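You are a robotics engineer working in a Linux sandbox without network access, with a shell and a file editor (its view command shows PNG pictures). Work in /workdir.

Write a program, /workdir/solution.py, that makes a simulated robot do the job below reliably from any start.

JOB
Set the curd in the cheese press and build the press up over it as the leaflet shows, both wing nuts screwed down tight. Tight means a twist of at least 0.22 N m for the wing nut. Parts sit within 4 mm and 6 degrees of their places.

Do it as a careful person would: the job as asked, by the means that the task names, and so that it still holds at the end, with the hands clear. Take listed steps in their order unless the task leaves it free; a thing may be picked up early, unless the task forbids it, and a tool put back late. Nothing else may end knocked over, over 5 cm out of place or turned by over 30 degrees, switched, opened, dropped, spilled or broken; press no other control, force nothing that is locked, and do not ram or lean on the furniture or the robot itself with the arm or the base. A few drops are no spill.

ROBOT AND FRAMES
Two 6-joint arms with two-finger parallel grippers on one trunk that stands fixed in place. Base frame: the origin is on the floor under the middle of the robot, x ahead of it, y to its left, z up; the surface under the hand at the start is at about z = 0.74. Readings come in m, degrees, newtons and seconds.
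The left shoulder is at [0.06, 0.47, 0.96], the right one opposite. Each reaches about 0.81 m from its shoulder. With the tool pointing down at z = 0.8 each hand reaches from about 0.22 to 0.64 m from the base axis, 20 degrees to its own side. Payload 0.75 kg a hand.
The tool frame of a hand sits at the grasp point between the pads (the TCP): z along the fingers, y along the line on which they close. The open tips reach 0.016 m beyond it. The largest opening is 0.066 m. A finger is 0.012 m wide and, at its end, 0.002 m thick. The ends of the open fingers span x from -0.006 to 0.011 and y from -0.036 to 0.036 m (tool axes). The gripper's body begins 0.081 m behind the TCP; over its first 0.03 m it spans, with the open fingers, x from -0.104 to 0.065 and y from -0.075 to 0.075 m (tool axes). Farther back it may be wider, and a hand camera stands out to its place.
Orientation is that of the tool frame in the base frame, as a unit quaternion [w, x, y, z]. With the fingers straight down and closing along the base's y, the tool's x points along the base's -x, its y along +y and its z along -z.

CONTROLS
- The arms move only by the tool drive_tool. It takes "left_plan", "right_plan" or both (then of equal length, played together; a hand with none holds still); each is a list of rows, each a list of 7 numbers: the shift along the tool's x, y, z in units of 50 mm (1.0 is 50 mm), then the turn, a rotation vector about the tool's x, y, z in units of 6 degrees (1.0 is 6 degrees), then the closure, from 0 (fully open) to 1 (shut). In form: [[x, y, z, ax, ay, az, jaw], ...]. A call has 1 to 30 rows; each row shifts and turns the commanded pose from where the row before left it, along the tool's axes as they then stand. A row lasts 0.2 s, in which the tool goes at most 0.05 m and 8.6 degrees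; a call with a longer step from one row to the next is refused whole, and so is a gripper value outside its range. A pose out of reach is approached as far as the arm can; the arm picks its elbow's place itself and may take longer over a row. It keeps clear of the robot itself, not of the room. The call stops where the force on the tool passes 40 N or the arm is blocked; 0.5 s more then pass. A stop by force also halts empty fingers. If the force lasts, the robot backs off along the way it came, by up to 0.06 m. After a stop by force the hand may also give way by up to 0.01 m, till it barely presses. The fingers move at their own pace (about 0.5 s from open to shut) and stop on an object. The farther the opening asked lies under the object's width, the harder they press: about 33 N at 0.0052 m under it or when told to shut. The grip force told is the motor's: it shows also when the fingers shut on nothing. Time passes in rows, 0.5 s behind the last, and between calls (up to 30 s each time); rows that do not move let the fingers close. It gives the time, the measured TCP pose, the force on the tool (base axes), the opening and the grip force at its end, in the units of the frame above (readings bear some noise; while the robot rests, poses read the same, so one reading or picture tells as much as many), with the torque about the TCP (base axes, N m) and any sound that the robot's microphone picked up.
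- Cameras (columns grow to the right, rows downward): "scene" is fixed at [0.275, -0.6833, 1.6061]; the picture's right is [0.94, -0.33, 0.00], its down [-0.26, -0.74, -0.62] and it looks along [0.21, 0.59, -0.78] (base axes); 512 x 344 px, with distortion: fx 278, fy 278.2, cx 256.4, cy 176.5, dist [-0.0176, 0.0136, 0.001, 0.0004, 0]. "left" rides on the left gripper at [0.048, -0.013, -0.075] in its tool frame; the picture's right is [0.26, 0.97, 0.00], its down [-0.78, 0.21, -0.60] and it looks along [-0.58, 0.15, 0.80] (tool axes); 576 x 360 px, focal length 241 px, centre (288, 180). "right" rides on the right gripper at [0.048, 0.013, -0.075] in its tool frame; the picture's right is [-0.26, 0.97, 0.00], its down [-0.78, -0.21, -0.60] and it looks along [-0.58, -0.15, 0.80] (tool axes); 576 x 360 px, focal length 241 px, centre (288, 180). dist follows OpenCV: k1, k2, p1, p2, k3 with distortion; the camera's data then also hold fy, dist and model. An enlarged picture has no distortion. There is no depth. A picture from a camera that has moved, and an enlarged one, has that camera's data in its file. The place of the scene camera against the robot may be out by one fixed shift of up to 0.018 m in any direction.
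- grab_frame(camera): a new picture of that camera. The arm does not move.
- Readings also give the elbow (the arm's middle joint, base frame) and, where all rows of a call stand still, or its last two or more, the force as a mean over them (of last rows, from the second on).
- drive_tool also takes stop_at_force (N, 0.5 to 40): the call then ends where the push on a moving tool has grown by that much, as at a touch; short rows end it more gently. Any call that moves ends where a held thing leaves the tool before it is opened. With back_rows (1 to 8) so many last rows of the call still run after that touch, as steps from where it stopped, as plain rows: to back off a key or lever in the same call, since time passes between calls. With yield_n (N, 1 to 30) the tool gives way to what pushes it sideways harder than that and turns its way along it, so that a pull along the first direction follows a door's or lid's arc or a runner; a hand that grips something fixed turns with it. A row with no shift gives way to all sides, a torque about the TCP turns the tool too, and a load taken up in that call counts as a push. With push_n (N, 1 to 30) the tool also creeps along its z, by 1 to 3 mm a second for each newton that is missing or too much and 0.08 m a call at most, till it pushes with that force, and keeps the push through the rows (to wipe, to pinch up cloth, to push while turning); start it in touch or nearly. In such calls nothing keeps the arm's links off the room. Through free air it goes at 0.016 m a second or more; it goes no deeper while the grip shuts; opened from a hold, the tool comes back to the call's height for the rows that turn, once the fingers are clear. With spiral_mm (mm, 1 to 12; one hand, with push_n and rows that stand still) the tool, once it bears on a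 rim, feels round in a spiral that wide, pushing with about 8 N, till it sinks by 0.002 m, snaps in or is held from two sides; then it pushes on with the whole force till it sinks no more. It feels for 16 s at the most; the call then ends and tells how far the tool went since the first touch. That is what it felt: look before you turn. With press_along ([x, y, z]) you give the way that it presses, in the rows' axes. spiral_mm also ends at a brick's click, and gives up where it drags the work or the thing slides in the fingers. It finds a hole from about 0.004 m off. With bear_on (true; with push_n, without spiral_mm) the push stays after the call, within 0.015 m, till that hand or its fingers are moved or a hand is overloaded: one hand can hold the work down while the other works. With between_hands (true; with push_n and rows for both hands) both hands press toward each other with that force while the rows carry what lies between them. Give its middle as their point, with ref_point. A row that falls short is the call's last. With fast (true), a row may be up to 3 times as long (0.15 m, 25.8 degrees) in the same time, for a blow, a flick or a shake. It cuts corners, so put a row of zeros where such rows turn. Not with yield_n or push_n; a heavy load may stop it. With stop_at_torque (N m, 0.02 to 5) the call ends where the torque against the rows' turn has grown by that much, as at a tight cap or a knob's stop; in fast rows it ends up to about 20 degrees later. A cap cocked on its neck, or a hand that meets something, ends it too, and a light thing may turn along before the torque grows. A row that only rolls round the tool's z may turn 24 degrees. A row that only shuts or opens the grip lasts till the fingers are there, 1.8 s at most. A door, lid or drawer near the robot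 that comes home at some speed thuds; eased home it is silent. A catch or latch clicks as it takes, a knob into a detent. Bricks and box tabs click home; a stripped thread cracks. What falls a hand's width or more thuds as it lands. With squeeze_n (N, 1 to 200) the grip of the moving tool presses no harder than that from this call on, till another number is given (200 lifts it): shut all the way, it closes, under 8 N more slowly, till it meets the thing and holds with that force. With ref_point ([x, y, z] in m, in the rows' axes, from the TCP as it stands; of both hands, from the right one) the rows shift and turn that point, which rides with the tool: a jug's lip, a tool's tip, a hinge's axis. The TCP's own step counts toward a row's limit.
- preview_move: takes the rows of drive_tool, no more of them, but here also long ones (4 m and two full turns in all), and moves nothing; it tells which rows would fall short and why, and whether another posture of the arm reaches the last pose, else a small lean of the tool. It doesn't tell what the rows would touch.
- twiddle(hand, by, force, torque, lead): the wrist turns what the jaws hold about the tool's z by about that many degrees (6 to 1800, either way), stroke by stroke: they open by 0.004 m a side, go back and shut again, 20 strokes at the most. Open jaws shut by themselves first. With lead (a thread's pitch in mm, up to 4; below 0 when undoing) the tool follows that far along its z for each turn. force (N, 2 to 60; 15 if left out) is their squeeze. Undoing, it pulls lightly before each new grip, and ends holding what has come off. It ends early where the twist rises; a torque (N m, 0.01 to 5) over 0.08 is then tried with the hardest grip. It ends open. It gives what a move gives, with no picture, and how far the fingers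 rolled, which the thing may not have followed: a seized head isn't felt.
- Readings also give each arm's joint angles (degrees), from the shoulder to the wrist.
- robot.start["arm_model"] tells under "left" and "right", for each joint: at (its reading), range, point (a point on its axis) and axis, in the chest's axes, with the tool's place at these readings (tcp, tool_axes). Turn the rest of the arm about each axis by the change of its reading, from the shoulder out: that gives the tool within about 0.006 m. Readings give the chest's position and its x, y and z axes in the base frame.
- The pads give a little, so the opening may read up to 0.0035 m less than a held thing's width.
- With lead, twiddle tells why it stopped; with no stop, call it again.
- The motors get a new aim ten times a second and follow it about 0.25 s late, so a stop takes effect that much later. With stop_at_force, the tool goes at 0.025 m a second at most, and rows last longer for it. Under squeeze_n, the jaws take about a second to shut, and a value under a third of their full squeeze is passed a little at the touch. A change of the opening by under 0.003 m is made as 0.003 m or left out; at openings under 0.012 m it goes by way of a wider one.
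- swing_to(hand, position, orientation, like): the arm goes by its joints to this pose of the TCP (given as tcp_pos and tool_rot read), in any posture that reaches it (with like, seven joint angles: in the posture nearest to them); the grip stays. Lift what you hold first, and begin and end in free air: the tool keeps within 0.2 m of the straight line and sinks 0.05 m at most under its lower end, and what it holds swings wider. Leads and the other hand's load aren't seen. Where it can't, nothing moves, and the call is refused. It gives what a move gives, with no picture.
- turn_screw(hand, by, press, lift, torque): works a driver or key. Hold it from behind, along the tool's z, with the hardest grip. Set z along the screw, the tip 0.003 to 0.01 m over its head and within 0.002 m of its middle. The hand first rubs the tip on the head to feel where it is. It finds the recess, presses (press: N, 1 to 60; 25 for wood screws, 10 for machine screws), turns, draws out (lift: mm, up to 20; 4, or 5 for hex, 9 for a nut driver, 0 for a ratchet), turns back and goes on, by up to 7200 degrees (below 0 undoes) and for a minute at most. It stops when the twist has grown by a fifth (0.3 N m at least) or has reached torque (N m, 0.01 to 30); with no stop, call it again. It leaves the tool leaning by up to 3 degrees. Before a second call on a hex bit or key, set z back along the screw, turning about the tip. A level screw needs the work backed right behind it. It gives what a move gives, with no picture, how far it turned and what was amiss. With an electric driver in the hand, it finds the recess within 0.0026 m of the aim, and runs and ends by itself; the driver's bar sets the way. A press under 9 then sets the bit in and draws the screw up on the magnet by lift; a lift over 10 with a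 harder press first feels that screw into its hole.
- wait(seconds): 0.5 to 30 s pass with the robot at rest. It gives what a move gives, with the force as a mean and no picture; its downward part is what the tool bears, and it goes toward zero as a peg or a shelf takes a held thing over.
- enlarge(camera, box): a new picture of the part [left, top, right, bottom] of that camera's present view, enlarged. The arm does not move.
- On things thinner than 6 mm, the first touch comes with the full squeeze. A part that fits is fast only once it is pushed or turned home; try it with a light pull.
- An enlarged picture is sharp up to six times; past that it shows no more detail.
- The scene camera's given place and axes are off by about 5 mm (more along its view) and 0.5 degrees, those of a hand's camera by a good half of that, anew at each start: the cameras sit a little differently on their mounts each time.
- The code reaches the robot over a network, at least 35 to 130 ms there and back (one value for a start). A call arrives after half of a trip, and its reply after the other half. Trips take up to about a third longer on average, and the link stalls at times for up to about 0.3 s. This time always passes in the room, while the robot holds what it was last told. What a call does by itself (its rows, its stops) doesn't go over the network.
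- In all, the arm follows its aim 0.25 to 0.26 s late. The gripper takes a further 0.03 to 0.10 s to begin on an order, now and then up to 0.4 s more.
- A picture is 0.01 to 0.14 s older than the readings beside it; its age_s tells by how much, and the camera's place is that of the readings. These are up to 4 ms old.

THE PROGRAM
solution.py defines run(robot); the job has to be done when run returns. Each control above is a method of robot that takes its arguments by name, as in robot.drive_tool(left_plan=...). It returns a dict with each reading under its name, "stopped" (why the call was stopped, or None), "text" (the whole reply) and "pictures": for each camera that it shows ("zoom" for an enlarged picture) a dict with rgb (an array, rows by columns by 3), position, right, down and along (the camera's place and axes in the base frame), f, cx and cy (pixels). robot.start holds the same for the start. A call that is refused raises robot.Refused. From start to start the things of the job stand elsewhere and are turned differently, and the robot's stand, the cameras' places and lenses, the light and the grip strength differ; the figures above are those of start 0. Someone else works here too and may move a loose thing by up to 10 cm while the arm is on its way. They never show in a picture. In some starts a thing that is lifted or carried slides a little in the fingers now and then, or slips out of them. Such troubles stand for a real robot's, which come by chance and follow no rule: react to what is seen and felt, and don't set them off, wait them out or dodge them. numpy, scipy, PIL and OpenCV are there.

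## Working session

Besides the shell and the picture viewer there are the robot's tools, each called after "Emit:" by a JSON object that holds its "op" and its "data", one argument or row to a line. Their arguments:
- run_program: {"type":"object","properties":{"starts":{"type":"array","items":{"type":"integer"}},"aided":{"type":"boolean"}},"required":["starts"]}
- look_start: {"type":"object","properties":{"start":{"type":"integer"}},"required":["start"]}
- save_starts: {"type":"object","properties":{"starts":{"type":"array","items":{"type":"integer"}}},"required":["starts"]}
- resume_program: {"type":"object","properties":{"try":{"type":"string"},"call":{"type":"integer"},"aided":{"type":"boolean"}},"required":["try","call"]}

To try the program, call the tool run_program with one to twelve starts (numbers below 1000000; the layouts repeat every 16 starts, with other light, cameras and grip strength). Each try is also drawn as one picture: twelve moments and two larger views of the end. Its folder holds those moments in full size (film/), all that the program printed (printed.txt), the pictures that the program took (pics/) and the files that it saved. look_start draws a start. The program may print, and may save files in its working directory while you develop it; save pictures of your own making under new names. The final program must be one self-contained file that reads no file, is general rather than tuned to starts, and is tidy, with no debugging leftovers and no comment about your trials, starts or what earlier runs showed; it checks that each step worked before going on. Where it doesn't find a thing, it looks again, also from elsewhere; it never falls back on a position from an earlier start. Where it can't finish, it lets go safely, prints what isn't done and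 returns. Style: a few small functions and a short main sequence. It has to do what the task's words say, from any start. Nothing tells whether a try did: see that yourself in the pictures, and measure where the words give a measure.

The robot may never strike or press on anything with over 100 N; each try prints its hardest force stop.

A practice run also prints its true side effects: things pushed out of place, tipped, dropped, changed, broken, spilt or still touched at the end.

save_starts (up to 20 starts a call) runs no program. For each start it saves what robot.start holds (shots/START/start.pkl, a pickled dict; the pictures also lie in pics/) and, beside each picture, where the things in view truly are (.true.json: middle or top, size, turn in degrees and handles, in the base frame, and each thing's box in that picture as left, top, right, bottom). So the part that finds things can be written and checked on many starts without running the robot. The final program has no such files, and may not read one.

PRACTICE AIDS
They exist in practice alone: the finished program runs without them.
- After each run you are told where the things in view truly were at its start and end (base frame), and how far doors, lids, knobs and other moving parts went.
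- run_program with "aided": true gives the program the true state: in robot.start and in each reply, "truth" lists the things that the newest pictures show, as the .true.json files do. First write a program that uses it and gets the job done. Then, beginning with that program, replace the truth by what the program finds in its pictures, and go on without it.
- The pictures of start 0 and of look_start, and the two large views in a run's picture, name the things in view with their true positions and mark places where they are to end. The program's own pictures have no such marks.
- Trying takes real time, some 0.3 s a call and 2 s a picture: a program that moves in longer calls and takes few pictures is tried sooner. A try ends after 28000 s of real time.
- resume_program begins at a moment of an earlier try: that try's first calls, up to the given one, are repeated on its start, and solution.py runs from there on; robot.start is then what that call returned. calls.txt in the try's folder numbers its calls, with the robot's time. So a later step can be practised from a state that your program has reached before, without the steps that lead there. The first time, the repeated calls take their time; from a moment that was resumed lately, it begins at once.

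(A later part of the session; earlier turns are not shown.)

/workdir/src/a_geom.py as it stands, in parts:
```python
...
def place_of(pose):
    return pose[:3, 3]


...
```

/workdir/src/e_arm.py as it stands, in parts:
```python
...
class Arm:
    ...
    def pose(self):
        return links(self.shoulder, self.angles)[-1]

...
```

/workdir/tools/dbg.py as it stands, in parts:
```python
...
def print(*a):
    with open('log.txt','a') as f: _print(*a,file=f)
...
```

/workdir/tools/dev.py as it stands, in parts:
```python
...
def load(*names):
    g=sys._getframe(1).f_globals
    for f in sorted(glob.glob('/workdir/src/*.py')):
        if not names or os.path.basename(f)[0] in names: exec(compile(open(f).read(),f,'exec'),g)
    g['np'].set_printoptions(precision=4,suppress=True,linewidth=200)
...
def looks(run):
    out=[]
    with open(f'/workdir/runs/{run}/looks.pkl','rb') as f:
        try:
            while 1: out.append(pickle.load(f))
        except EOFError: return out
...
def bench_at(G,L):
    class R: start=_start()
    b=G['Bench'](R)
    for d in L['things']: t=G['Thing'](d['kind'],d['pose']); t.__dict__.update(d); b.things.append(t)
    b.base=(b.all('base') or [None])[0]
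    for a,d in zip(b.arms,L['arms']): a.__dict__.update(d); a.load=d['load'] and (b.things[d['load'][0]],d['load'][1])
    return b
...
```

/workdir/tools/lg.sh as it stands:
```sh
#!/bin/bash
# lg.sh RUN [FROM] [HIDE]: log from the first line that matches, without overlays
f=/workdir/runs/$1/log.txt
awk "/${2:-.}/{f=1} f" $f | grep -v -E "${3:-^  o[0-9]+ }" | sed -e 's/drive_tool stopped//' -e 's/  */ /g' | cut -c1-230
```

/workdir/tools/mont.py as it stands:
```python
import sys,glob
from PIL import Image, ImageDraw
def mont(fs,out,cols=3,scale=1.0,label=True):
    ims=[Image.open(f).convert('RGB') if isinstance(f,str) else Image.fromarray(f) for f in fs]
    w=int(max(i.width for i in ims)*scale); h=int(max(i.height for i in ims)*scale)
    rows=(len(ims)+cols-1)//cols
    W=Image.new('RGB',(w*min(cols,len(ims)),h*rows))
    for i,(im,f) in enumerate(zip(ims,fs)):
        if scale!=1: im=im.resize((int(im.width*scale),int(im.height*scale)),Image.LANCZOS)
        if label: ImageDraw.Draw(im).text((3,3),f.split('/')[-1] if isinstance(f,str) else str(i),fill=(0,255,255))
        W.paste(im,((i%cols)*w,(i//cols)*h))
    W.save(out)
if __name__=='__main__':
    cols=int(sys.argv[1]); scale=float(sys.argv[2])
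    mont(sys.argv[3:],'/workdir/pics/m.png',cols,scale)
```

```bash
cd /workdir && bash tools/lg.sh 043_start47 "^PLAN hoop" "^  o0 " | head -60
```

```text
PLAN hoop [689. 121. 1.] tilt 0 yaw 0 left lean 40 [ -2. -47. 73.] final call 203
 o36 hoop match 0.78 step [-1.09 1.21 0.33 0.27 0.03 0.01] call 208
 o37 hoop match 0.73 step [14.58 -7.8 0.09 -0.09 0.02 -0.01] call 211
 o38 hoop match 0.17 step [-10.03 6.51 -6.59 6.62 10.17 -0.1 ] call 218
 o40 dish match 0.83 step [-1.54 0.11 0.86 -0. -0. 0. ] call 222
 o41 hoop match 0.17 step [ 3.44 -2. -5.73 -2.48 -4.33 0.63] call 224
TROUBLE the hoop is not to be seen in the hand call 224 in ['run', 'persist', 'fit_part', 'find_mouth']
 o42 hoop match 0.02 step [ 0.21 0.29 0.09 0.27 -0.15 0.01] call 227
 o44 hoop match 0.06 step [-3.31 -0.36 -0.76 -2.14 -2.6 0. ] call 236
 close hoop [300. 0. 38.] -> ['hoop 0.38 [457. 104. 24.] tilt 3 yaw -0'] call 236
 examined hoop False [300. 0. 0.] tilt 0 yaw -150 moved [0. 0. 0.] call 236
 o46 base match 0.71 step [-0.21 0.89 -0.36 0.06 -0.06 -0.04] call 241
 close base [472. -4. 118.] -> ['base 2.02 [472. -3. -0.] tilt 0 yaw 86'] call 241
 examined base True [472. -3. 0.] tilt 0 yaw 86 moved [-0. 1. 0.] call 241
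 o48 hoop match 0.24 step [ 0.91 -9.01 -2.05 8.34 1.64 -0.24] call 253
 close hoop [433. -3. 63.] -> ['hoop 0.54 [432. -9. 23.] tilt 12 yaw 0'] call 253
 o50 hoop match 0.76 step [-1.67 -0.41 0.35 0.05 0.25 0. ] call 304
 close hoop [725. 115. 38.] -> ['hoop 1.69 [724. 115. 1.] tilt 0 yaw 0'] call 304
SURVEY errors leaflet 2, board 2, follower 3, bar 1, bar 1, block 2, washer 1, washer 2, nut 3, spring 1, spring 1, nut 2, hoop 38 call 304 t 808
TROUBLE the hoop lies where no hand can take it to its place call 304 in ['persist', 'fit_part', 'plan_step', 'lost']
 o52 base match 0.66 step [ 0.06 -0.63 -0.07 -0.17 0.06 0.03] call 310
 close base [472. -3. 118.] -> ['base 1.88 [472. -3. -0.] tilt 0 yaw 86'] call 310
 examined base True [472. -3. 0.] tilt 0 yaw 86 moved [ 0. -1. 0.] call 310
 o54 hoop match 0.74 step [ 1.43 0.26 0.23 0.15 -0.9 0.01] call 321
 close hoop [723. 114. 39.] -> ['hoop 1.66 [725. 114. 1.] tilt 1 yaw 0'] call 321
SURVEY errors leaflet 2, board 1, follower 3, bar 1, bar 0, block 3, washer 1, washer 2, nut 2, spring 1, spring 1, nut 1, hoop 38 call 321 t 859
TROUBLE the hoop lies where no hand can take it to its place call 321 in ['persist', 'fit_part', 'plan_step', 'lost']
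 o56 base match 0.67 step [ 0.01 -0.51 0.91 -0.14 0.01 0.08] call 327
 close base [472. -3. 118.] -> ['base 1.92 [472. -4. 1.] tilt 0 yaw 86'] call 327
 examined base True [472. -4. 0.] tilt 0 yaw 86 moved [ 0. -1. 0.] call 327
 o58 hoop match 0.79 step [-0.29 0.88 0.23 0.06 -0.13 0. ] call 338
 close hoop [723. 114. 39.] -> ['hoop 1.76 [723. 115. 2.] tilt 0 yaw 0'] call 338
SURVEY errors leaflet 1, board 1, follower 3, bar 1, bar 0, block 3, washer 1, washer 1, nut 2, spring 1, spring 0, nut 0, hoop 37 call 338 t 906
TROUBLE the hoop lies where no hand can take it to its place call 338 in ['persist', 'fit_part', 'plan_step', 'lost']
 o60 base match 0.73 step [ 0.29 0.55 0.42 -0.13 -0.14 -0. ] call 345
 close base [472. -4. 118.] -> ['base 2.09 [472. -3. 0.] tilt 0 yaw 86'] call 345
 examined base True [472. -3. 0.] tilt 0 yaw 86 moved [0. 1. 0.] call 345
 o62 hoop match 0.78 step [ 1.35 0.62 0.26 0.08 -0.69 0. ] call 357
 close hoop [723. 114. 38.] -> ['hoop 1.73 [725. 114. 1.] tilt 0 yaw 0'] call 357
SURVEY errors leaflet 2, board 1, follower 3, bar 1, bar 0, block 2, washer 1, washer 2, nut 3, spring 1, spring 1, nut 1, hoop 38 call 357 t 958
TROUBLE the hoop lies where no hand can take it to its place call 357 in ['persist', 'fit_part', 'plan_step', 'lost']
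 o64 base match 0.69 step [ 0.1 0.18 -0.28 0.07 0. -0.08] call 363
 close base [472. -3. 118.] -> ['base 2.00 [473. -3. -0.] tilt 0 yaw 86'] call 363
 examined base True [473. -3. 0.] tilt 0 yaw 86 moved [0. 0. 0.] call 363
 o66 hoop match 0.76 step [ 0.83 1.23 0.63 0.18 -0.91 0. ] call 374
 close hoop [724. 114. 38.] -> ['hoop 1.68 [724. 115. 1.] tilt 1 yaw -0'] call 374
SURVEY errors leaflet 2, board 1, follower 3, bar 2, bar 1, block 2, washer 1, washer 2, nut 3, spring 1, spring 1, nut 1, hoop 37 call 374 t 1008
TROUBLE the hoop lies where no hand can take it to its place call 374 in ['persist', 'fit_part', 'plan_step', 'lost']
 o68 base match 0.70 step [-0.13 -0.75 0.85 0.09 -0.05 -0.09] call 381
 close base [473. -3. 118.] -> ['base 2.01 [472. -4. 1.] tilt 0 yaw 86'] call 381
 examined base True [472. -4. 0.] tilt 0 yaw 86 moved [-0. -1. 0.] call 381
 o70 hoop match 0.78 step [ 0.38 -0.57 0.24 -0.38 -0.51 0. ] call 392
 close hoop [724. 114. 38.] -> ['hoop 1.72 [724. 114. 1.] tilt 0 yaw 0'] call 392
SURVEY errors leaflet 1, board 1, follower 3, bar 1, bar 1, block 3, washer 1, washer 2, nut 2, spring 1, spring 0, nut 1, hoop 37 call 392 t 1060
TROUBLE the hoop lies where no hand can take it to its place call 392 in ['persist', 'fit_part', 'plan_step', 'lost']
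 o72 base match 0.71 step [-0.38 0.17 1.51 -0.1 0.12 0.14] call 399
 close base [472. -4. 118.] -> ['base 2.03 [472. -4. 2.] tilt 0 yaw 86'] call 399
 examined base True [472. -4. 0.] tilt 0 yaw 86 moved [-0. 0. 0.] call 399
 o74 hoop match 0.78 step [ 0.22 1.11 0.03 0.56 -0.44 0.01] call 410
 close hoop [724. 114. 39.] -> ['hoop 1.74 [724. 114. 1.] tilt 0 yaw 0'] call 410
```

View /workdir/runs/043_start47/film.png

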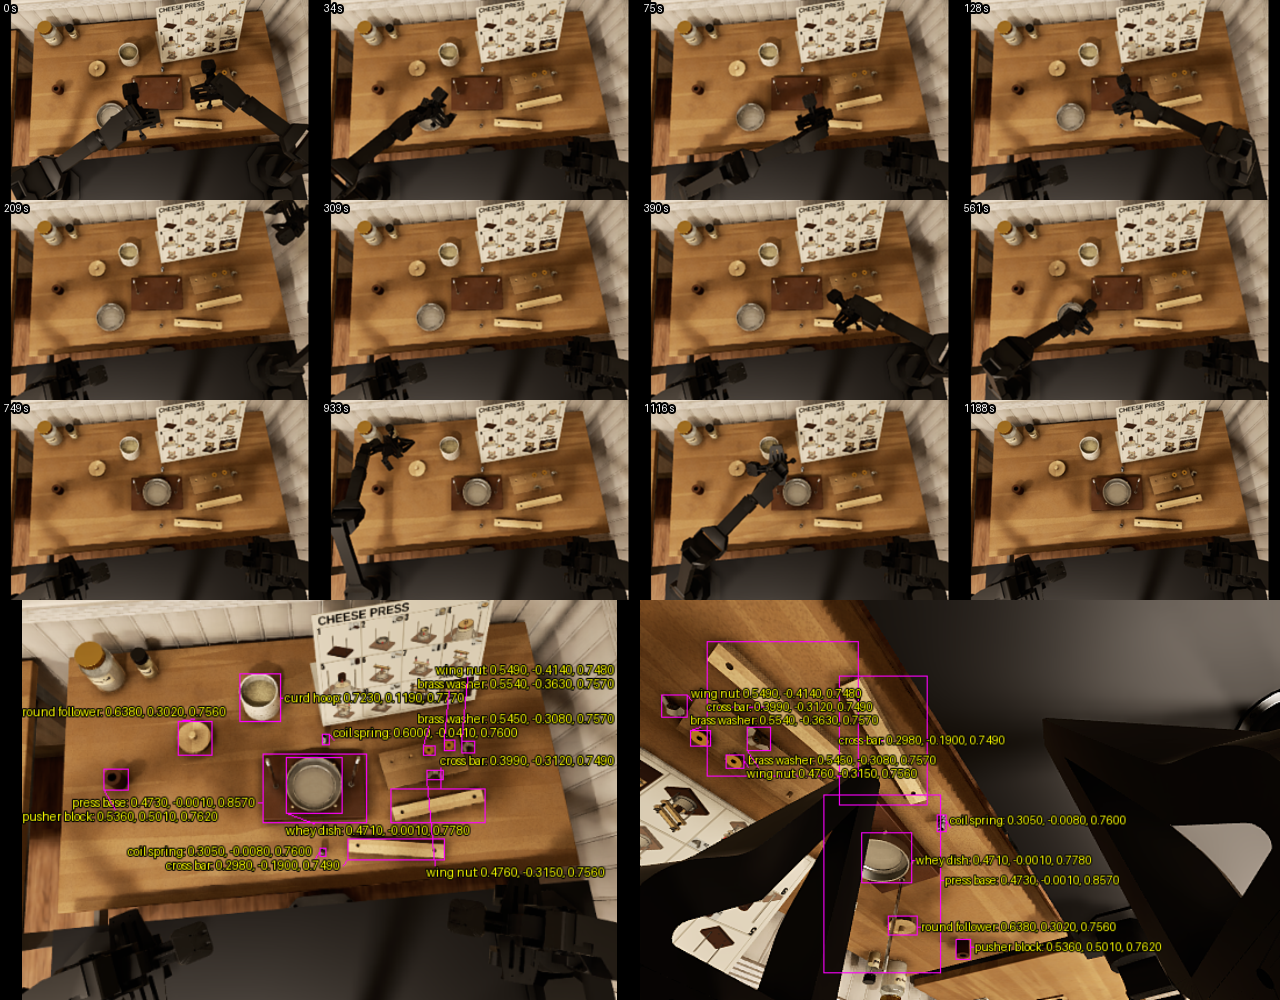

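```bash
cd /workdir && sed -n '204,218p' runs/043_start47/calls.txt | cut -c1-260; python3 tools/mont.py 2 0.9 runs/043_start47/o0036* runs/043_start47/o0037*; cd tools; cat > /tmp/q.py <<'EOF'
import sys; sys.path.insert(0,'/workdir/tools')
from dev import *
load(); G=globals(); np.set_printoptions(precision=1,suppress=True)
run=sys.argv[1]; a0,a1=map(int,sys.argv[2:4])
for L in looks(run):
    if a0<=L['call']<=a1:
        b=bench_at(G,L); arm=[a for a in b.arms if a.side==L['side']][0]
        print(L['call'],L['by'][-2:],arm.side,'q',arm.angles,'tcp',place_of(arm.pose)*1e3,'z',arm.pose[:3,2]*100,'open %.1f'%(arm.opening*1e3),'F',arm.force,[(t['name'],t['centre']) for t in L['truth'] or [] if sys.argv[4] in t['name']])
print('flaws',arm.flaws[:6],arm.flaws[6:12]*1e3)
EOF
python3 /tmp/q.py 043_start47 203 225 hoop
```

```text
204 606.4 s drive_tool
205 613.2 s drive_tool
206 615.2 s drive_tool
207 621.4 s drive_tool
208 621.5 s enlarge
209 623.4 s drive_tool
210 624.1 s drive_tool
211 624.2 s enlarge
212 626.0 s drive_tool
213 627.4 s drive_tool
214 628.6 s drive_tool
215 630.1 s drive_tool
216 637.6 s drive_tool
217 638.9 s drive_tool
218 639.0 s enlarge
208 ['take', 'come_near'] left q [-28.6  61.7  49.8 -20.5  32.2  29.6] tcp [629.3 116.3 841. ] z [ 44.2 -45.3 -77.5] open 16.3 F [ 1.  -0.6  3.2] [('curd hoop', [0.688, 0.126, 0.777])]
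211 ['take', 'come_near'] left q [-29.5  67.2  41.5 -18.8  33.4  27.7] tcp [643.4  98.5 831.2] z [ 45.5 -46.2 -76.1] open 16.1 F [-1.8  0.9  3.7] [('curd hoop', [0.703, 0.118, 0.777])]
218 ['carry', 'look_at_load'] left q [-57.6  53.8  59.9  28.7  31.6 -43.1] tcp [445.2 -44.4 868.1] z [ 53.1 -36.8 -76.3] open 0.0 F [  8.9 -11.   -2.5] [('curd hoop', [0.723, 0.119, 0.777])]
220 ['fit_part', 'find_mouth'] left q [-52.6  66.9  30.8  16.9  45.  -26.4] tcp [518.  -61.8 887.6] z [ 53.4 -35.9 -76.5] open 0.0 F [-12.2  14.7  -0.3] [('curd hoop', [0.723, 0.119, 0.777])]
222 ['fit_part', 'find_mouth'] left q [-60.4  35.   89.5  42.9  23.4 -60.4] tcp [374.2  26.  889.4] z [ 52.7 -38.  -76. ] open 0.0 F [ 5.  -9.6 -3. ] [('curd hoop', [0.723, 0.119, 0.777])]
224 ['find_mouth', 'look_at_load'] left q [-57.7  53.6  60.7  29.3  31.8 -44.5] tcp [443.6 -40.9 865.1] z [ 53.1 -35.7 -76.9] open 0.0 F [-5.6  8.   2.2] [('curd hoop', [0.723, 0.119, 0.777])]
flaws [-0.8 -0.1  0.2  1.4 -0.9 -4.9] [-0.1 -0.5  0.6 -0.6  0.6  0.2]
```

View /workdir/pics/m.png

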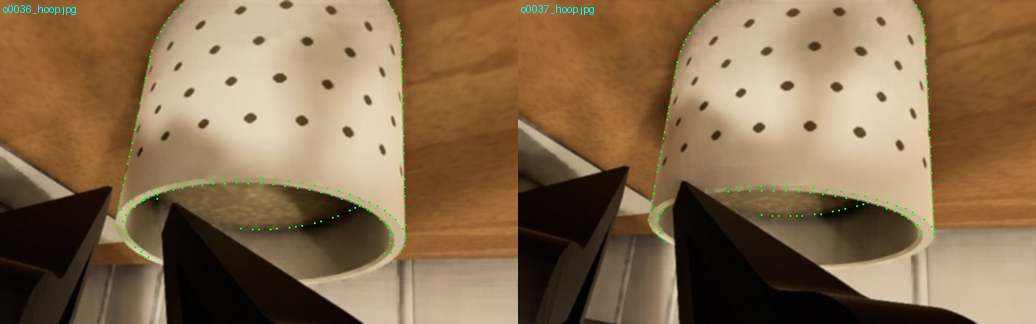

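```bash
cd /workdir && bash tools/lg.sh 043_start60 "^PULL" "^  o[0-9]+ |  sink" | cut -c1-200 | head -90
```

```text
PULL [549. 27. 0.] tilt 0 yaw 7 -1 [-0.1 0.28 0. ] left expect (array([0.42, 0.24, 0.74]), -40.238191592606874) call 322
 STOPPED call 328 stopped in row 14 (left hand): the held thing left the tool; the commanded pose of 30 [0.4256, 0.0897, 0.8092] [29.8, 40.5, 0.0, 98.7, 82.0, 48.8, -127.4]
 close base [521. 71. 118.] -> ['base 1.92 [528. 51. 1.] tilt 0 yaw -5'] call 336
 examined base True [528. 51. 0.] tilt 0 yaw -5 moved [ 7. -20. 0.] call 336
 TRUTH [0.527, 0.056] -4.0 dish[-1, 0, 26]/0 hoop[-2, 1, 30]/0 follower[-2, 0, 78]/0 t 846
PULL [528. 51. 0.] tilt 0 yaw -5 -1 [-0.05 0.28 0. ] left expect (array([0.45, 0.27, 0.74]), -49.43649537921262) call 337
 STOPPED call 344 stopped in row 13 (left hand): the held thing left the tool; the commanded pose of 30 [0.4189, 0.1345, 0.8112] [24.9, 36.7, 0.0, 106.7, 83.1, 50.5, -133.0]
 close base [512. 98. 118.] -> ['base 1.87 [515. 75. 0.] tilt 0 yaw 165'] call 351
 examined base True [515. 75. 0.] tilt 0 yaw -15 moved [ 3. -23. 0.] call 351
 TRUTH [0.513, 0.08] -14.0 dish[-1, 1, 26]/0 hoop[-2, 1, 30]/0 follower[-3, 1, 78]/0 t 875
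PLAN block [232. 7. -0.] tilt 1 yaw 0 left lean 20 [ 1. 0. 43.] final call 352
 mouth [-5.41 4.88 0.92] q [-47. 54. 43. 17. 69. -51.]
 sighted block foot 93.6 [-2.2 1.1 92.2] tilt 3.6 o80
TROUBLE the block does not sit in its place call 385 in ['persist', 'fit_part', 'put_on', 'check_seat']
 TRUTH [0.513, 0.08] -14.0 hoop[-2, 1, 30]/0 follower[-4, 2, 78]/0 block[-4, 2, 92]/0 t 937
 close base [514. 74. 118.] -> ['base 1.82 [514. 75. 1.] tilt 0 yaw -14'] call 392
 examined base True [514. 75. 0.] tilt 0 yaw -14 moved [-0. 0. 0.] call 392
SURVEY errors leaflet ?, board ?, bar 5, bar 2, washer 5, washer 5, nut 3, spring 3, spring 6, nut 6, block 1 call 392 t 950
 sighted block foot 92.6 [-4.6 2.7 92.4] tilt 0.8 o86
TROUBLE the block does not sit in its place call 399 in ['run', 'persist', 'fit_part', 'check_seat']
 TRUTH [0.513, 0.08] -14.0 hoop[-2, 1, 30]/0 follower[-4, 2, 78]/0 block[-4, 2, 92]/0 t 963
 close base [514. 75. 118.] -> ['base 1.87 [516. 74. -0.] tilt 0 yaw -15'] call 405
 examined base True [516. 74. 0.] tilt 0 yaw -15 moved [ 1. -1. 0.] call 405
SURVEY errors leaflet ?, board 5, bar 7, bar 4, washer 6, washer 7, nut 4, spring 4, spring 8, nut 7, block 3 call 405 t 976
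PLAN block [511. 79. 92.] tilt 1 yaw 1 left lean 20 [ 1. 0. 43.] final call 405
 STOPPED call 414 stopped in row 5 (left hand): the held thing left the tool; the commanded pose i of 5 [0.5143, 0.0881, 0.9098] [45.1, 43.2, 0.0, 54.5, -16.3, 69.5, 50.9]
TROUBLE the block slipped out of the fingers call 414 in ['glide', 'drive', 'send', 'lost']
 close base [516. 74. 118.] -> ['base 1.93 [514. 75. -0.] tilt 0 yaw -15'] call 420
 examined base True [514. 75. 0.] tilt 0 yaw -15 moved [-2. 1. 0.] call 420
 close block [514. 73. 114.] -> ['block 1.42 [511. 78. 92.] tilt 3 yaw -15'] call 424
SURVEY errors leaflet ?, board 4, bar 5, bar 2, washer 5, washer 5, nut 3, spring 3, spring 6, nut 6, block 1 call 424 t 1012
PLAN block [511. 78. 92.] tilt 3 yaw -15 left lean 20 [ 1. 0. 43.] final call 424
 mouth [-3.37 4.73 1.07] q [-45. 58. 35. 13. 76. -47.]
 sighted block foot 93.1 [-1.6 1. 92.7] tilt 1.0 o106
 TRUTH [0.513, 0.08] -14.0 hoop[-1, 2, 30]/0 follower[-2, 0, 78]/0 block[-1, 1, 92]/0 t 1071
PLAN bar [ 395. -122. -1.] tilt 1 yaw 177 right lean 0 [ 4. 0. 20.] via [ 0.36 -0.08 0.74] call 457
 close bar [360. -80. 9.] -> ['bar 1.54 [359. -79. 0.] tilt 1 yaw -31'] call 478
 examined bar True [359. -79. 0.] tilt 1 yaw -31 moved [-1. 1. 0.] call 478
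PLAN bar [359. -79. 0.] tilt 1 yaw -31 left lean 20 [-25. 0. 21.] final call 478
 mouth [-0.52 -0.31 0.43] q [-45. 46. 37. 11. 79. -32.]
 sighted bar foot 137.5 [ 0.1 0.8 137.4] tilt 0.2 o135
 TRUTH [0.513, 0.08] -14.0 follower[-2, 0, 78]/0 block[-1, 1, 92]/0 bar[1, 1, 137]/0 t 1205
PLAN spring [ 557. -184. -3.] tilt 0 yaw -0 right lean 20 [ 7. 0. 35.] via [ 0.24 -0.02 0.74] call 545
 close spring [240. -20. 20.] -> ['spring 1.79 [239. -19. -3.] tilt 0 yaw 0'] call 567
 examined spring True [239. -19. -3.] tilt 0 yaw 0 moved [-1. 1. -3.] call 567
PLAN spring [ 461. -461. -3.] tilt 0 yaw -0 right lean 30 [ 8. 0. 34.] via [0.26 0.04 0.74] call 567
 close spring [260. 40. 20.] -> ['spring 1.55 [261. 40. -3.] tilt 0 yaw -0'] call 591
 examined spring True [261. 40. -3.] tilt 0 yaw -0 moved [ 1. -0. -3.] call 591
PLAN spring [239. -19. -3.] tilt 0 yaw 0 left lean 50 [ 9. 0. 31.] final call 591
 STOPPED call 602 stopped in row 20 (left hand): the held thing left the tool; the commanded pose of 22 [0.5663, 0.0419, 1.0162] [33.1, 39.2, 0.0, 51.6, 31.9, 51.6, 135.8]
 SOUND call 602 ['heard: thud']
TROUBLE the spring slipped out of the fingers call 602 in ['travel', 'drive', 'send', 'lost']
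 close base [514. 75. 118.] -> ['base 1.99 [514. 75. 1.] tilt 0 yaw -15'] call 608
 examined base True [514. 75. 0.] tilt 0 yaw -15 moved [-0. 1. 0.] call 608
 close spring [607. 51. 175.] -> ['spring 0.72 [581. 46. 160.] tilt 50 yaw 121'] call 612
 close spring [607. 51. 226.] -> ['spring 0.12 [611. 35. 164.] tilt 104 yaw 69'] call 616
 close spring [349. 40. 28.] -> ['spring 0.74 [344. 35. 9.] tilt 0 yaw -0'] call 626
 close spring [531. -87. 7.] -> ['spring 1.34 [ 512. -109. 12.] tilt 95 yaw -128'] call 633
SURVEY errors leaflet ?, board ?, bar 6, washer 5, washer 6, nut 2, spring 373, nut 6, spring 95 call 633 t 1378
PLAN spring [ 512. -109. 12.] tilt 95 yaw -128 right lean 70 [10. 0. 28.] final call 633
 mouth [-1.49 -2.68 1.97] q [ 38. 60. 38. 71. 23. 105.]
 sighted spring foot 154.6 [ 94.8 1.3 154.5] tilt 0.3 o177
 TRUTH [0.513, 0.08] -14.0 block[-1, 1, 92]/0 bar[1, 0, 136]/1 spring[95, 1, 154]/1 t 1457
PLAN spring [261. 40. -3.] tilt 0 yaw -0 left lean 10 [ 5. 0. 36.] final call 682
 mouth [0.78 0.01 0.09] q [-49. 41. 43. 9. 91. 116.]
 sighted spring foot 155.0 [-95.8 1.3 154.8] tilt 1.1 o198
 TRUTH [0.513, 0.08] -14.0 bar[1, 0, 137]/0 spring[-95, 1, 155]/0 spring[95, 1, 155]/0 t 1539
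PLAN bar [ 313. -354. -1.] tilt 0 yaw 78 right lean 0 [ 4. 0. 20.] via [ 0.34 -0.06 0.74] call 743
 STOPPED call 753 stopped in row 5 (right hand): the held thing left the tool; the commanded pose of 5 [0.3206, -0.3439, 0.795] [25.4, 10.6, 0.0, 135.6, 1.1, 31.2, -50.8]
TROUBLE the bar slipped out of the fingers call 753 in ['glide', 'drive', 'send', 'lost']
 close base [515. 75. 118.] -> ['base 1.96 [515. 74. -0.] tilt 0 yaw -15'] call 759
 examined base True [515. 74. 0.] tilt 0 yaw -15 moved [ 0. -0. 0.] call 759
 close board [ 462. -291. 11.] -> ['board 2.06 [ 462. -291. 0.] tilt 0 yaw -91'] call 764
 examined board True [ 462. -291. 0.] tilt 0 yaw -91 moved [0. 0. 0.] call 764
 close bar [ 315. -356. 10.] -> ['bar 1.47 [ 314. -357. -1.] tilt 0 yaw 79'] call 774
SURVEY errors leaflet ?, board ?, washer 6, washer 6, nut 3, nut 7, bar 5 call 774 t 1605
PLAN bar [ 314. -357. -1.] tilt 0 yaw 79 right lean 10 [ 5. 0. 20.] via [ 0.34 -0.06 0.74] call 774
 close bar [340. -60. 9.] -> ['bar 1.58 [342. -60. -0.] tilt 0 yaw -30'] call 795
 examined bar True [342. -60. -0.] tilt 0 yaw -30 moved [ 2. 0. -0.] call 795
PLAN bar [342. -60. -0.] tilt 0 yaw -30 left lean 20 [-25. 0. 21.] final call 795
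 mouth [-1.32 0.77 0.3 ] q [-45. 46. 38. 10. 79. -31.]
 sighted bar foot 195.7 [ -0. -0.6 194.9] tilt 0.4 o227
 TRUTH [0.513, 0.08] -14.0 spring[-95, 0, 155]/0 spring[95, 1, 155]/0 bar[-1, 0, 195]/0 t 1692
PLAN washer [ 486. -366. 16.] tilt 0 yaw 0 right lean 60 [-9. 0. 11.] final call 844
 mouth [-2.28 -1.67 -1.75] q [42. 62. 29. 6. 28. -6.]
TROUBLE the washer did not go in call 1004 in ['persist', 'fit_part', 'put_on', 'seat']
TROUBLE there is no room to put the washer down call 1005 in ['run', 'persist', 'recover', 'put_aside']
TROUBLE there is no room to put the washer down call 1006 in ['run', 'persist', 'recover', 'put_aside']
TROUBLE there is no room to put the washer down call 1007 in ['run', 'persist', 'recover', 'put_aside']
TROUBLE there is no room to put the washer down call 1008 in ['run', 'persist', 'recover', 'put_aside']
```

View /workdir/runs/043_start60/film.png

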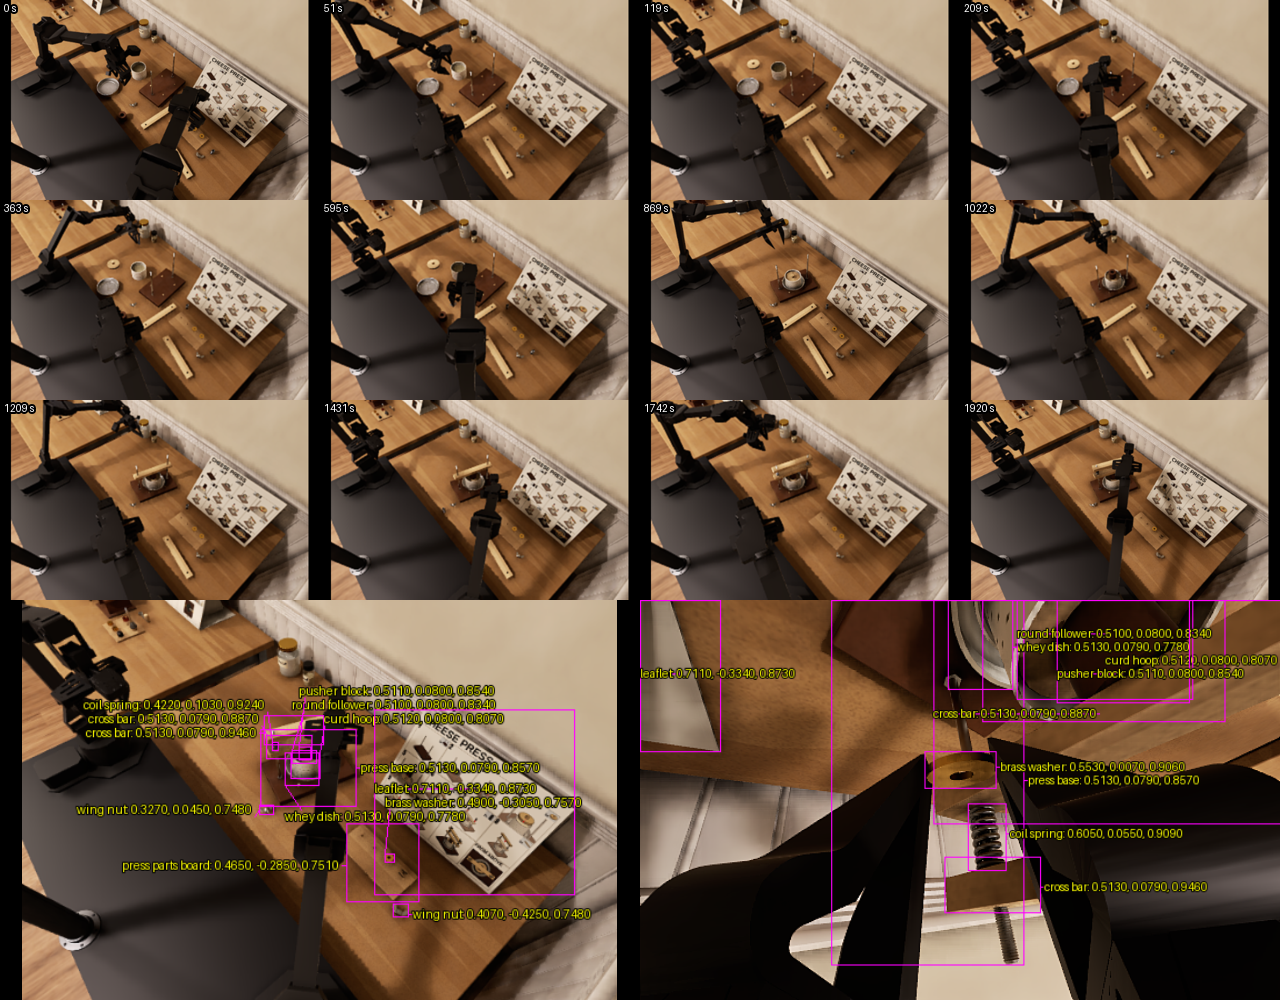

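```bash
cd /workdir && bash tools/lg.sh 043_start60 "^PLAN washer" "^  o[0-9]+ " | cut -c1-150 | head -36; python3 /tmp/q.py 043_start60 850 1004 washer | awk 'NR<8 || NR%4==0' | cut -c1-200
```

```text
PLAN washer [ 486. -366. 16.] tilt 0 yaw 0 right lean 60 [-9. 0. 11.] final call 844
 mouth [-2.28 -1.67 -1.75] q [42. 62. 29. 6. 28. -6.]
 sink 234.2 [ 1.86 2.3 -5.99 6.41 -0.01] F [5.9 5.9 7.4] m 0.56 o234 call 865
 sink 229.9 [-1.61 0.06 0.08 -0.28 0.48] F [ 1. -0.9 2.8] m 0.48 o235 call 870
 sink 233.6 [ 2.34 -0.08 0.73 -0.76 -1.05] F [-0.4 -1.2 5.2] m 0.59 o236 call 878
 sink 232.8 [ 0.05 0.77 0.17 -0.66 0.17] F [-0.4 -2.2 3.3] m 0.62 o237 call 882
 sink 233.0 [-0.36 0.03 0.4 -1. -0.7 ] F [ 0.9 -1.5 5.6] m 0.58 o238 call 887
 sink 234.0 [ 0.73 -0.59 0.77 -0.85 0.65] F [-3.7 -1.9 5.8] m 0.57 o239 call 891
 sink 231.2 [-0.98 -2.03 0.62 -1.19 0.62] F [4.2 0.9 1.9] m 0.60 o240 call 895
 sink 233.9 [-0.56 0.14 0.97 -0.91 1.51] F [-5. -1.8 6.9] m 0.56 o241 call 900
 sink 233.4 [ 0.17 1.58 0.79 -1.6 -0.86] F [4.1 0.6 4.5] m 0.70 o242 call 906
 sink 233.7 [-0.84 -0.06 1.4 -0.86 0.17] F [1.7 1.2 4.2] m 0.70 o243 call 912
 sink 233.5 [ 0.44 -0.93 0.48 -0.58 -0.52] F [2.7 1.8 5.6] m 0.72 o244 call 915
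 sink 233.6 [-1.54 -0.97 0.19 -0.38 1.23] F [0.8 0.8 4.6] m 0.77 o245 call 918
 sink 233.2 [-0.79 -0.05 0.29 -0.57 -0.31] F [2. 2.8 5.6] m 0.73 o246 call 921
 sink 233.5 [ 2.7 -2.66 0.89 -0.98 -1.55] F [-2.2 0.1 5.3] m 0.71 o247 call 926
 sink 233.3 [-1.15 0.89 0.67 -0.28 -1.1 ] F [4.2 2.9 4.3] m 0.77 o248 call 930
 sink 233.2 [ 0.03 -1.89 0.67 -0.53 -1. ] F [-3.6 -1.7 7. ] m 0.73 o249 call 936
 sink 233.2 [ 2.27 5.39 -0.05 -0.11 1.15] F [5.6 3.4 6. ] m 0.77 o250 call 944
 sink 233.7 [ 4.43 -3.17 0.5 -1.14 -0.58] F [-10.1 -5.4 6.2] m 0.77 o251 call 950
 sink 233.9 [-3.1 2.66 0.86 -0.5 2.01] F [3.3 1.5 3.6] m 0.77 o252 call 957
 sink 233.5 [-0.22 -0.95 0.36 -0.73 0.54] F [-1. -2.3 3.3] m 0.73 o253 call 961
 sink 233.5 [-0.8 1.11 0.76 -0.52 -1.75] F [1.1 1.3 5.2] m 0.73 o254 call 967
 sink 233.6 [ 0.9 -2.95 0.92 -0.45 0.29] F [-11.5 -5.8 8.4] m 0.79 o255 call 971
 sink 233.2 [ 3.13 -3.7 0.39 -0.33 -1.4 ] F [-9.7 -8.4 5.1] m 0.76 o256 call 974
 sink 233.4 [ 1.69 0.85 0.81 -0.43 -0.85] F [ 0.6 -0.2 5. ] m 0.80 o257 call 977
 sink 233.8 [ 3.97 -3.68 0.67 -0.7 0.12] F [1.7 0.6 3.3] m 0.80 o258 call 981
 sink 233.3 [ 0.02 0.04 0.44 -0.49 -0.78] F [-1.1 -0.6 6.2] m 0.76 o259 call 986
 sink 233.7 [ 0.85 1.88 0.9 -0.73 -0.42] F [ 3.3 -1.5 5.2] m 0.80 o260 call 991
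 sink 233.1 [-0.26 -0.6 0.34 -0.54 0.28] F [-10.9 -6.4 9.1] m 0.76 o261 call 996
 sink 233.9 [ 1.79 -1.41 0.85 -0.84 0.06] F [3.2 0.5 3.7] m 0.77 o262 call 999
 sink 233.4 [-0.85 1.29 0.81 -0.41 -0.93] F [3.5 1.1 3.9] m 0.79 o263 call 1004
TROUBLE the washer did not go in call 1004 in ['persist', 'fit_part', 'put_on', 'seat']
TROUBLE there is no room to put the washer down call 1005 in ['run', 'persist', 'recover', 'put_aside']
TROUBLE there is no room to put the washer down call 1006 in ['run', 'persist', 'recover', 'put_aside']
TROUBLE there is no room to put the washer down call 1007 in ['run', 'persist', 'recover', 'put_aside']
850 ['take', 'come_near'] right q [ -13.    58.6   86.1   62.6   73.  -144.3] tcp [ 484.6 -393.9  776.6] z [  0.6  87.  -49.3] open 38.2 F [ 2.  -0.6  2. ] [('brass washer', [0.49, -0.305, 0.757]), ('
856 ['carry', 'look_at_load'] right q [42.7 64.9 23.1  4.7 32.4 -5.9] tcp [605.1  44.3 999. ] z [ 60.4  61.6 -50.5] open 24.5 F [-13.9 -13.8  -2.8] [('brass washer', [0.49, -0.305, 0.757]), ('brass wa
858 ['fit_part', 'find_mouth'] right q [ 34.3  59.3  34.3  18.6  29.4 -22.2] tcp [645.8 -32.3 993.8] z [ 60.6  60.3 -51.9] open 24.5 F [17.6 11.4 -0.4] [('brass washer', [0.49, -0.305, 0.757]), ('bras
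860 ['fit_part', 'find_mouth'] right q [45.1 58.2 32.3  1.7 29.9 -2.4] tcp [ 575.1   51.  1017.4] z [ 59.8  62.1 -50.6] open 24.5 F [16.4 15.1  0. ] [('brass washer', [0.49, -0.305, 0.757]), ('brass w
862 ['find_mouth', 'look_at_load'] right q [42.3 61.8 29.2  5.8 28.2 -6.4] tcp [ 603.5   38.4 1002.7] z [ 61.3  62.3 -48.6] open 24.5 F [-12.9 -10.1  -1.1] [('brass washer', [0.49, -0.305, 0.757]), ('
865 ['seat', 'look_at_load'] right q [42.9 62.6 32.4  6.3 22.8 -6.7] tcp [601.3  45.5 982.6] z [ 61.9  63.4 -46.3] open 23.0 F [5.9 5.9 7.4] [('brass washer', [0.49, -0.305, 0.757]), ('brass washer', 
870 ['seat', 'look_at_load'] right q [ 42.9  59.   45.7  38.2   4.8 -39.2] tcp [596.8  42.2 978.7] z [ 65.9  68.2 -31.6] open 23.0 F [ 1.  -0.9  2.8] [('brass washer', [0.49, -0.305, 0.757]), ('brass 
878 ['seat', 'look_at_load'] right q [ 43.1  59.3  44.9  21.8   3.7 -22. ] tcp [600.4  42.1 982.1] z [ 68.   66.8 -30.3] open 23.0 F [-0.4 -1.2  5.2] [('brass washer', [0.49, -0.305, 0.757]), ('brass 
895 ['seat', 'look_at_load'] right q [ 42.6  58.7  46.2  44.4   4.9 -45.3] tcp [597.4  40.1 979.6] z [ 65.7  68.5 -31.5] open 23.0 F [4.2 0.9 1.9] [('brass washer', [0.49, -0.305, 0.757]), ('brass was
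915 ['seat', 'look_at_load'] right q [ 42.9  59.3  43.   14.6   8.8 -14.6] tcp [598.9  41.6 981.9] z [ 65.8  66.4 -35.4] open 23.0 F [2.7 1.8 5.6] [('brass washer', [0.49, -0.305, 0.757]), ('brass was
930 ['seat', 'look_at_load'] right q [43.3 59.3 43.   9.7  8.7 -9. ] tcp [597.3  43.3 981.6] z [ 66.3  65.9 -35.6] open 23.0 F [4.2 2.9 4.3] [('brass washer', [0.49, -0.305, 0.757]), ('brass washer', 
957 ['seat', 'look_at_load'] right q [ 42.4  59.2  44.   38.2   8.4 -38.7] tcp [595.6  44.4 981.8] z [ 63.1  69.9 -33.6] open 23.0 F [3.3 1.5 3.6] [('brass washer', [0.49, -0.305, 0.757]), ('brass was
974 ['seat', 'look_at_load'] right q [ 42.7  59.1  43.7  12.8   7.6 -12.2] tcp [601.4  38.4 981.3] z [ 66.9  65.8 -34.6] open 23.0 F [-9.7 -8.4  5.1] [('brass washer', [0.49, -0.305, 0.757]), ('brass 
991 ['seat', 'look_at_load'] right q [ 42.9  59.6  43.5  21.1   6.8 -20.6] tcp [599.1  43.6 981.5] z [ 66.1  67.3 -33.2] open 23.0 F [ 3.3 -1.5  5.2] [('brass washer', [0.49, -0.305, 0.757]), ('brass 
flaws [-0.5  0.1 -0.1 -0.8  1.8 -3.2] [ 0.2  0.4  0.3  0.4 -0.6  1. ]
```

```bash
cd /workdir && bash tools/lg.sh 043_start62 "^PLAN washer.*right lean 50" "^  o[0-9]+ " | cut -c1-190 | head -24; python3 /tmp/q.py 043_start62 750 790 washer | cut -c1-200; bash tools/lg.sh 043_start62 "^PULL" "^  o[0-9]+ " | grep -E "PULL|STOPPED|TRUTH" | head -12 | cut -c1-200
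```

```text
PLAN washer [ 485. -312. 16.] tilt 0 yaw 0 right lean 50 [-7. 0. 12.] final call 723
 mouth [-0.18 -0.06 0.52] q [57. 51. 42. 2. 37. -3.]
 sink 234.1 [ 0.18 1.46 0.51 -0.25 0.08] F [0.4 0.3 5.6] m 0.85 o206 call 749
 sink 234.2 [ 0.02 2.88 0.7 -0.18 0.24] F [1.7 4.6 5.5] m 0.85 o207 call 753
 sink 233.8 [ 0. -0.46 -2.74 2.04 -0.43] F [1.8 3.3 7.4] m 0.84 o208 call 757
 sink 234.1 [-0.38 0.64 -4.04 2.66 0.21] F [0.2 2.4 7.2] m 0.87 o209 call 760
 sink 234.9 [ 2.13 -1.44 -3.9 2.32 -0.37] F [1.9 2.7 5. ] m 0.70 o210 call 763
 sink 233.2 [-0.95 -1.01 -0.02 -0.02 -0.23] F [2.9 1. 5. ] m 0.81 o211 call 767
 sink 234.1 [ 4.68 0.02 0.61 -0.7 -1.77] F [-0.1 -0.3 5.6] m 0.80 o212 call 773
 sink 234.1 [ 1.39 -1.19 -0.23 -0.71 -0.2 ] F [ 1.2 -0.2 4. ] m 0.79 o213 call 781
 sink 241.0 [ 2.13 3.47 2.92 -2.41 -0.65] F [1. 0.2 3.1] m 0.65 o214 call 786
TROUBLE the right arm cannot go straight there call 786 in ['put_on', 'seat', 'settle', 'glide']
 STOPPED call 787 stopped in row 21 (right hand): the held thing left the tool; the commanded pose of 30 [0.4238, 0.1131, 0.9723] [58.0, 36.6, 0.0, 76.2, -67.7, -0.2, -93.7]
TROUBLE the washer slipped out of the fingers call 787 in ['raise_hand', 'drive', 'send', 'lost']
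 SHORT call 789 right hand out of reach, approached as far as the arm can: row 1 (row 1: joint 4, 6 at its end (1 is at the shoulder); short by 0.002 m and 7.0 degrees)
 SHORT call 790 right hand out of reach, approached as far as the arm can: row 4 (row 4: joint 4, 6 at its end (1 is at the shoulder); short by 0.019 m and 3.0 degrees)
TROUBLE the right arm was stopped on its way call 790 in ['views_of', 'go', 'park', 'travel']
 SHORT call 792 right hand out of reach, approached as far as the arm can: row 2 (row 2: joint 4, 6 at its end (1 is at the shoulder); short by 0.02 m and 3.0 degrees)
TROUBLE the right arm was stopped on its way call 792 in ['views_of', 'go', 'park', 'travel']
 SHORT call 794 right hand out of reach, approached as far as the arm can: row 1 (row 1: joint 4, 6 at its end (1 is at the shoulder); short by 0.012 m and 2.0 degrees)
TROUBLE the right arm was stopped on its way call 794 in ['views_of', 'go', 'park', 'travel']
 SHORT call 796 right hand out of reach, approached as far as the arm can: row 4 (row 4: joint 4, 6 at its end (1 is at the shoulder); short by 0.022 m and 4.0 degrees)
TROUBLE the right arm was stopped on its way call 796 in ['views_of', 'go', 'park', 'travel']
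 SHORT call 797 right hand out of reach, approached as far as the arm can: row 1 (row 1: joint 4, 6 at its end (1 is at the shoulder); short by 0.004 m and 2.0 degrees)
753 ['seat', 'look_at_load'] right q [57.6 51.8 45.6  2.5 31.6 -2.9] tcp [427.4 119.5 984.2] z [ 39.7  66.8 -63. ] open 25.0 F [1.7 4.6 5.5] [('brass washer', [0.303, 0.263, 0.954]), ('brass washer', 
757 ['seat', 'look_at_load'] right q [57.6 51.1 47.1  1.5 30.8 -1.6] tcp [427.3 116.2 983.1] z [ 40.4  66.3 -63. ] open 25.0 F [1.8 3.3 7.4] [('brass washer', [0.303, 0.263, 0.954]), ('brass washer', 
760 ['seat', 'look_at_load'] right q [57.5 49.6 52.1  3.2 23.4 -3.8] tcp [426.6 116.7 982.7] z [ 42.1  70.3 -57.4] open 25.0 F [0.2 2.4 7.2] [('brass washer', [0.303, 0.263, 0.954]), ('brass washer', 
763 ['seat', 'look_at_load'] right q [57.4 47.9 58.5  3.8 12.9 -4.4] tcp [428.5 113.8 982.6] z [ 45.7  74.3 -48.9] open 25.0 F [1.9 2.7 5. ] [('brass washer', [0.303, 0.263, 0.954]), ('brass washer', 
767 ['seat', 'look_at_load'] right q [ 57.6  47.   63.7  13.9   3.4 -14.4] tcp [425.  113.6 981.2] z [ 47.7  77.9 -40.7] open 25.0 F [2.9 1.  5. ] [('brass washer', [0.303, 0.263, 0.954]), ('brass was
773 ['seat', 'look_at_load'] right q [ 57.8  47.6  63.2 -23.1   2.1  23. ] tcp [430.3 114.6 981.7] z [ 50.4  77.2 -38.8] open 25.0 F [-0.1 -0.3  5.6] [('brass washer', [0.303, 0.263, 0.954]), ('brass 
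781 ['seat', 'look_at_load'] right q [ 57.5  47.1  63.7  13.9   2.7 -15.2] tcp [427.2 113.4 981.8] z [ 48.3  78.  -39.8] open 25.0 F [ 1.2 -0.2  4. ] [('brass washer', [0.303, 0.263, 0.954]), ('brass 
786 ['seat', 'look_at_load'] right q [  57.9   47.4   64.4 -180.9    1.9 -179.9] tcp [427.7 117.6 987.5] z [ 50.   79.6 -34. ] open 25.0 F [1.  0.2 3.1] [('brass washer', [0.303, 0.263, 0.954]), ('bra
flaws [ 1.2  0.5 -0.2 -4.5  1.7 -3.2] [-0.2  2.1 -0.1  1.4 -1.3 -0.3]
PULL [456. 35. 0.] tilt 0 yaw 162 1 [0. 0.24 0. ] left expect (array([0.42, 0.23, 0.74]), 123.51704538447751) call 253
 STOPPED call 259 stopped in row 12 (left hand): the held thing left the tool; the commanded pose of 30 [0.373, 0.1378, 0.809] [27.6, 32.5, 0.0, 115.8, 86.8, 48.7, -140.2]
 TRUTH [0.45, 0.061] -27.0 dish[0, 1, 26]/0 hoop[-2, 1, 30]/0 t 755
PULL [445. 60. 0.] tilt 0 yaw 153 1 [0. 0.19 0. ] left expect (array([0.41, 0.22, 0.74]), 123.33152828654039) call 268
 STOPPED call 275 stopped in row 14 (left hand): the held thing left the tool; the commanded pose of 30 [0.3691, 0.1878, 0.8053] [20.8, 30.1, 0.0, 122.9, 87.0, 50.4, -146.0]
 TRUTH [0.438, 0.094] -37.0 dish[0, 1, 26]/0 hoop[-1, 2, 30]/0 t 779
PULL [433. 93. 0.] tilt 0 yaw 143 1 [-0.04 0.11 0. ] left expect (array([0.38, 0.19, 0.74]), 131.68910405610285) call 283
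 STOPPED call 290 stopped in row 13 (left hand): the held thing left the tool; the commanded pose of 21 [0.3403, 0.224, 0.8058] [16.8, 25.9, 0.0, 133.0, 90.3, 50.5, -153.4]
 TRUTH [0.418, 0.126] -42.0 dish[-1, 2, 26]/0 hoop[-1, 1, 30]/0 t 806
PULL [412. 125. 0.] tilt 0 yaw 138 -1 [-0.04 0.06 0. ] right expect (array([0.37, 0.18, 0.74]), 144.12692634231487) call 298
 TRUTH [0.369, 0.194] -46.0 dish[-1, 0, 26]/0 hoop[-2, 1, 30]/0 t 846
 TRUTH [0.369, 0.194] -46.0 dish[-1, 0, 26]/0 hoop[-2, 1, 30]/0 follower[-1, 0, 78]/0 t 896
```

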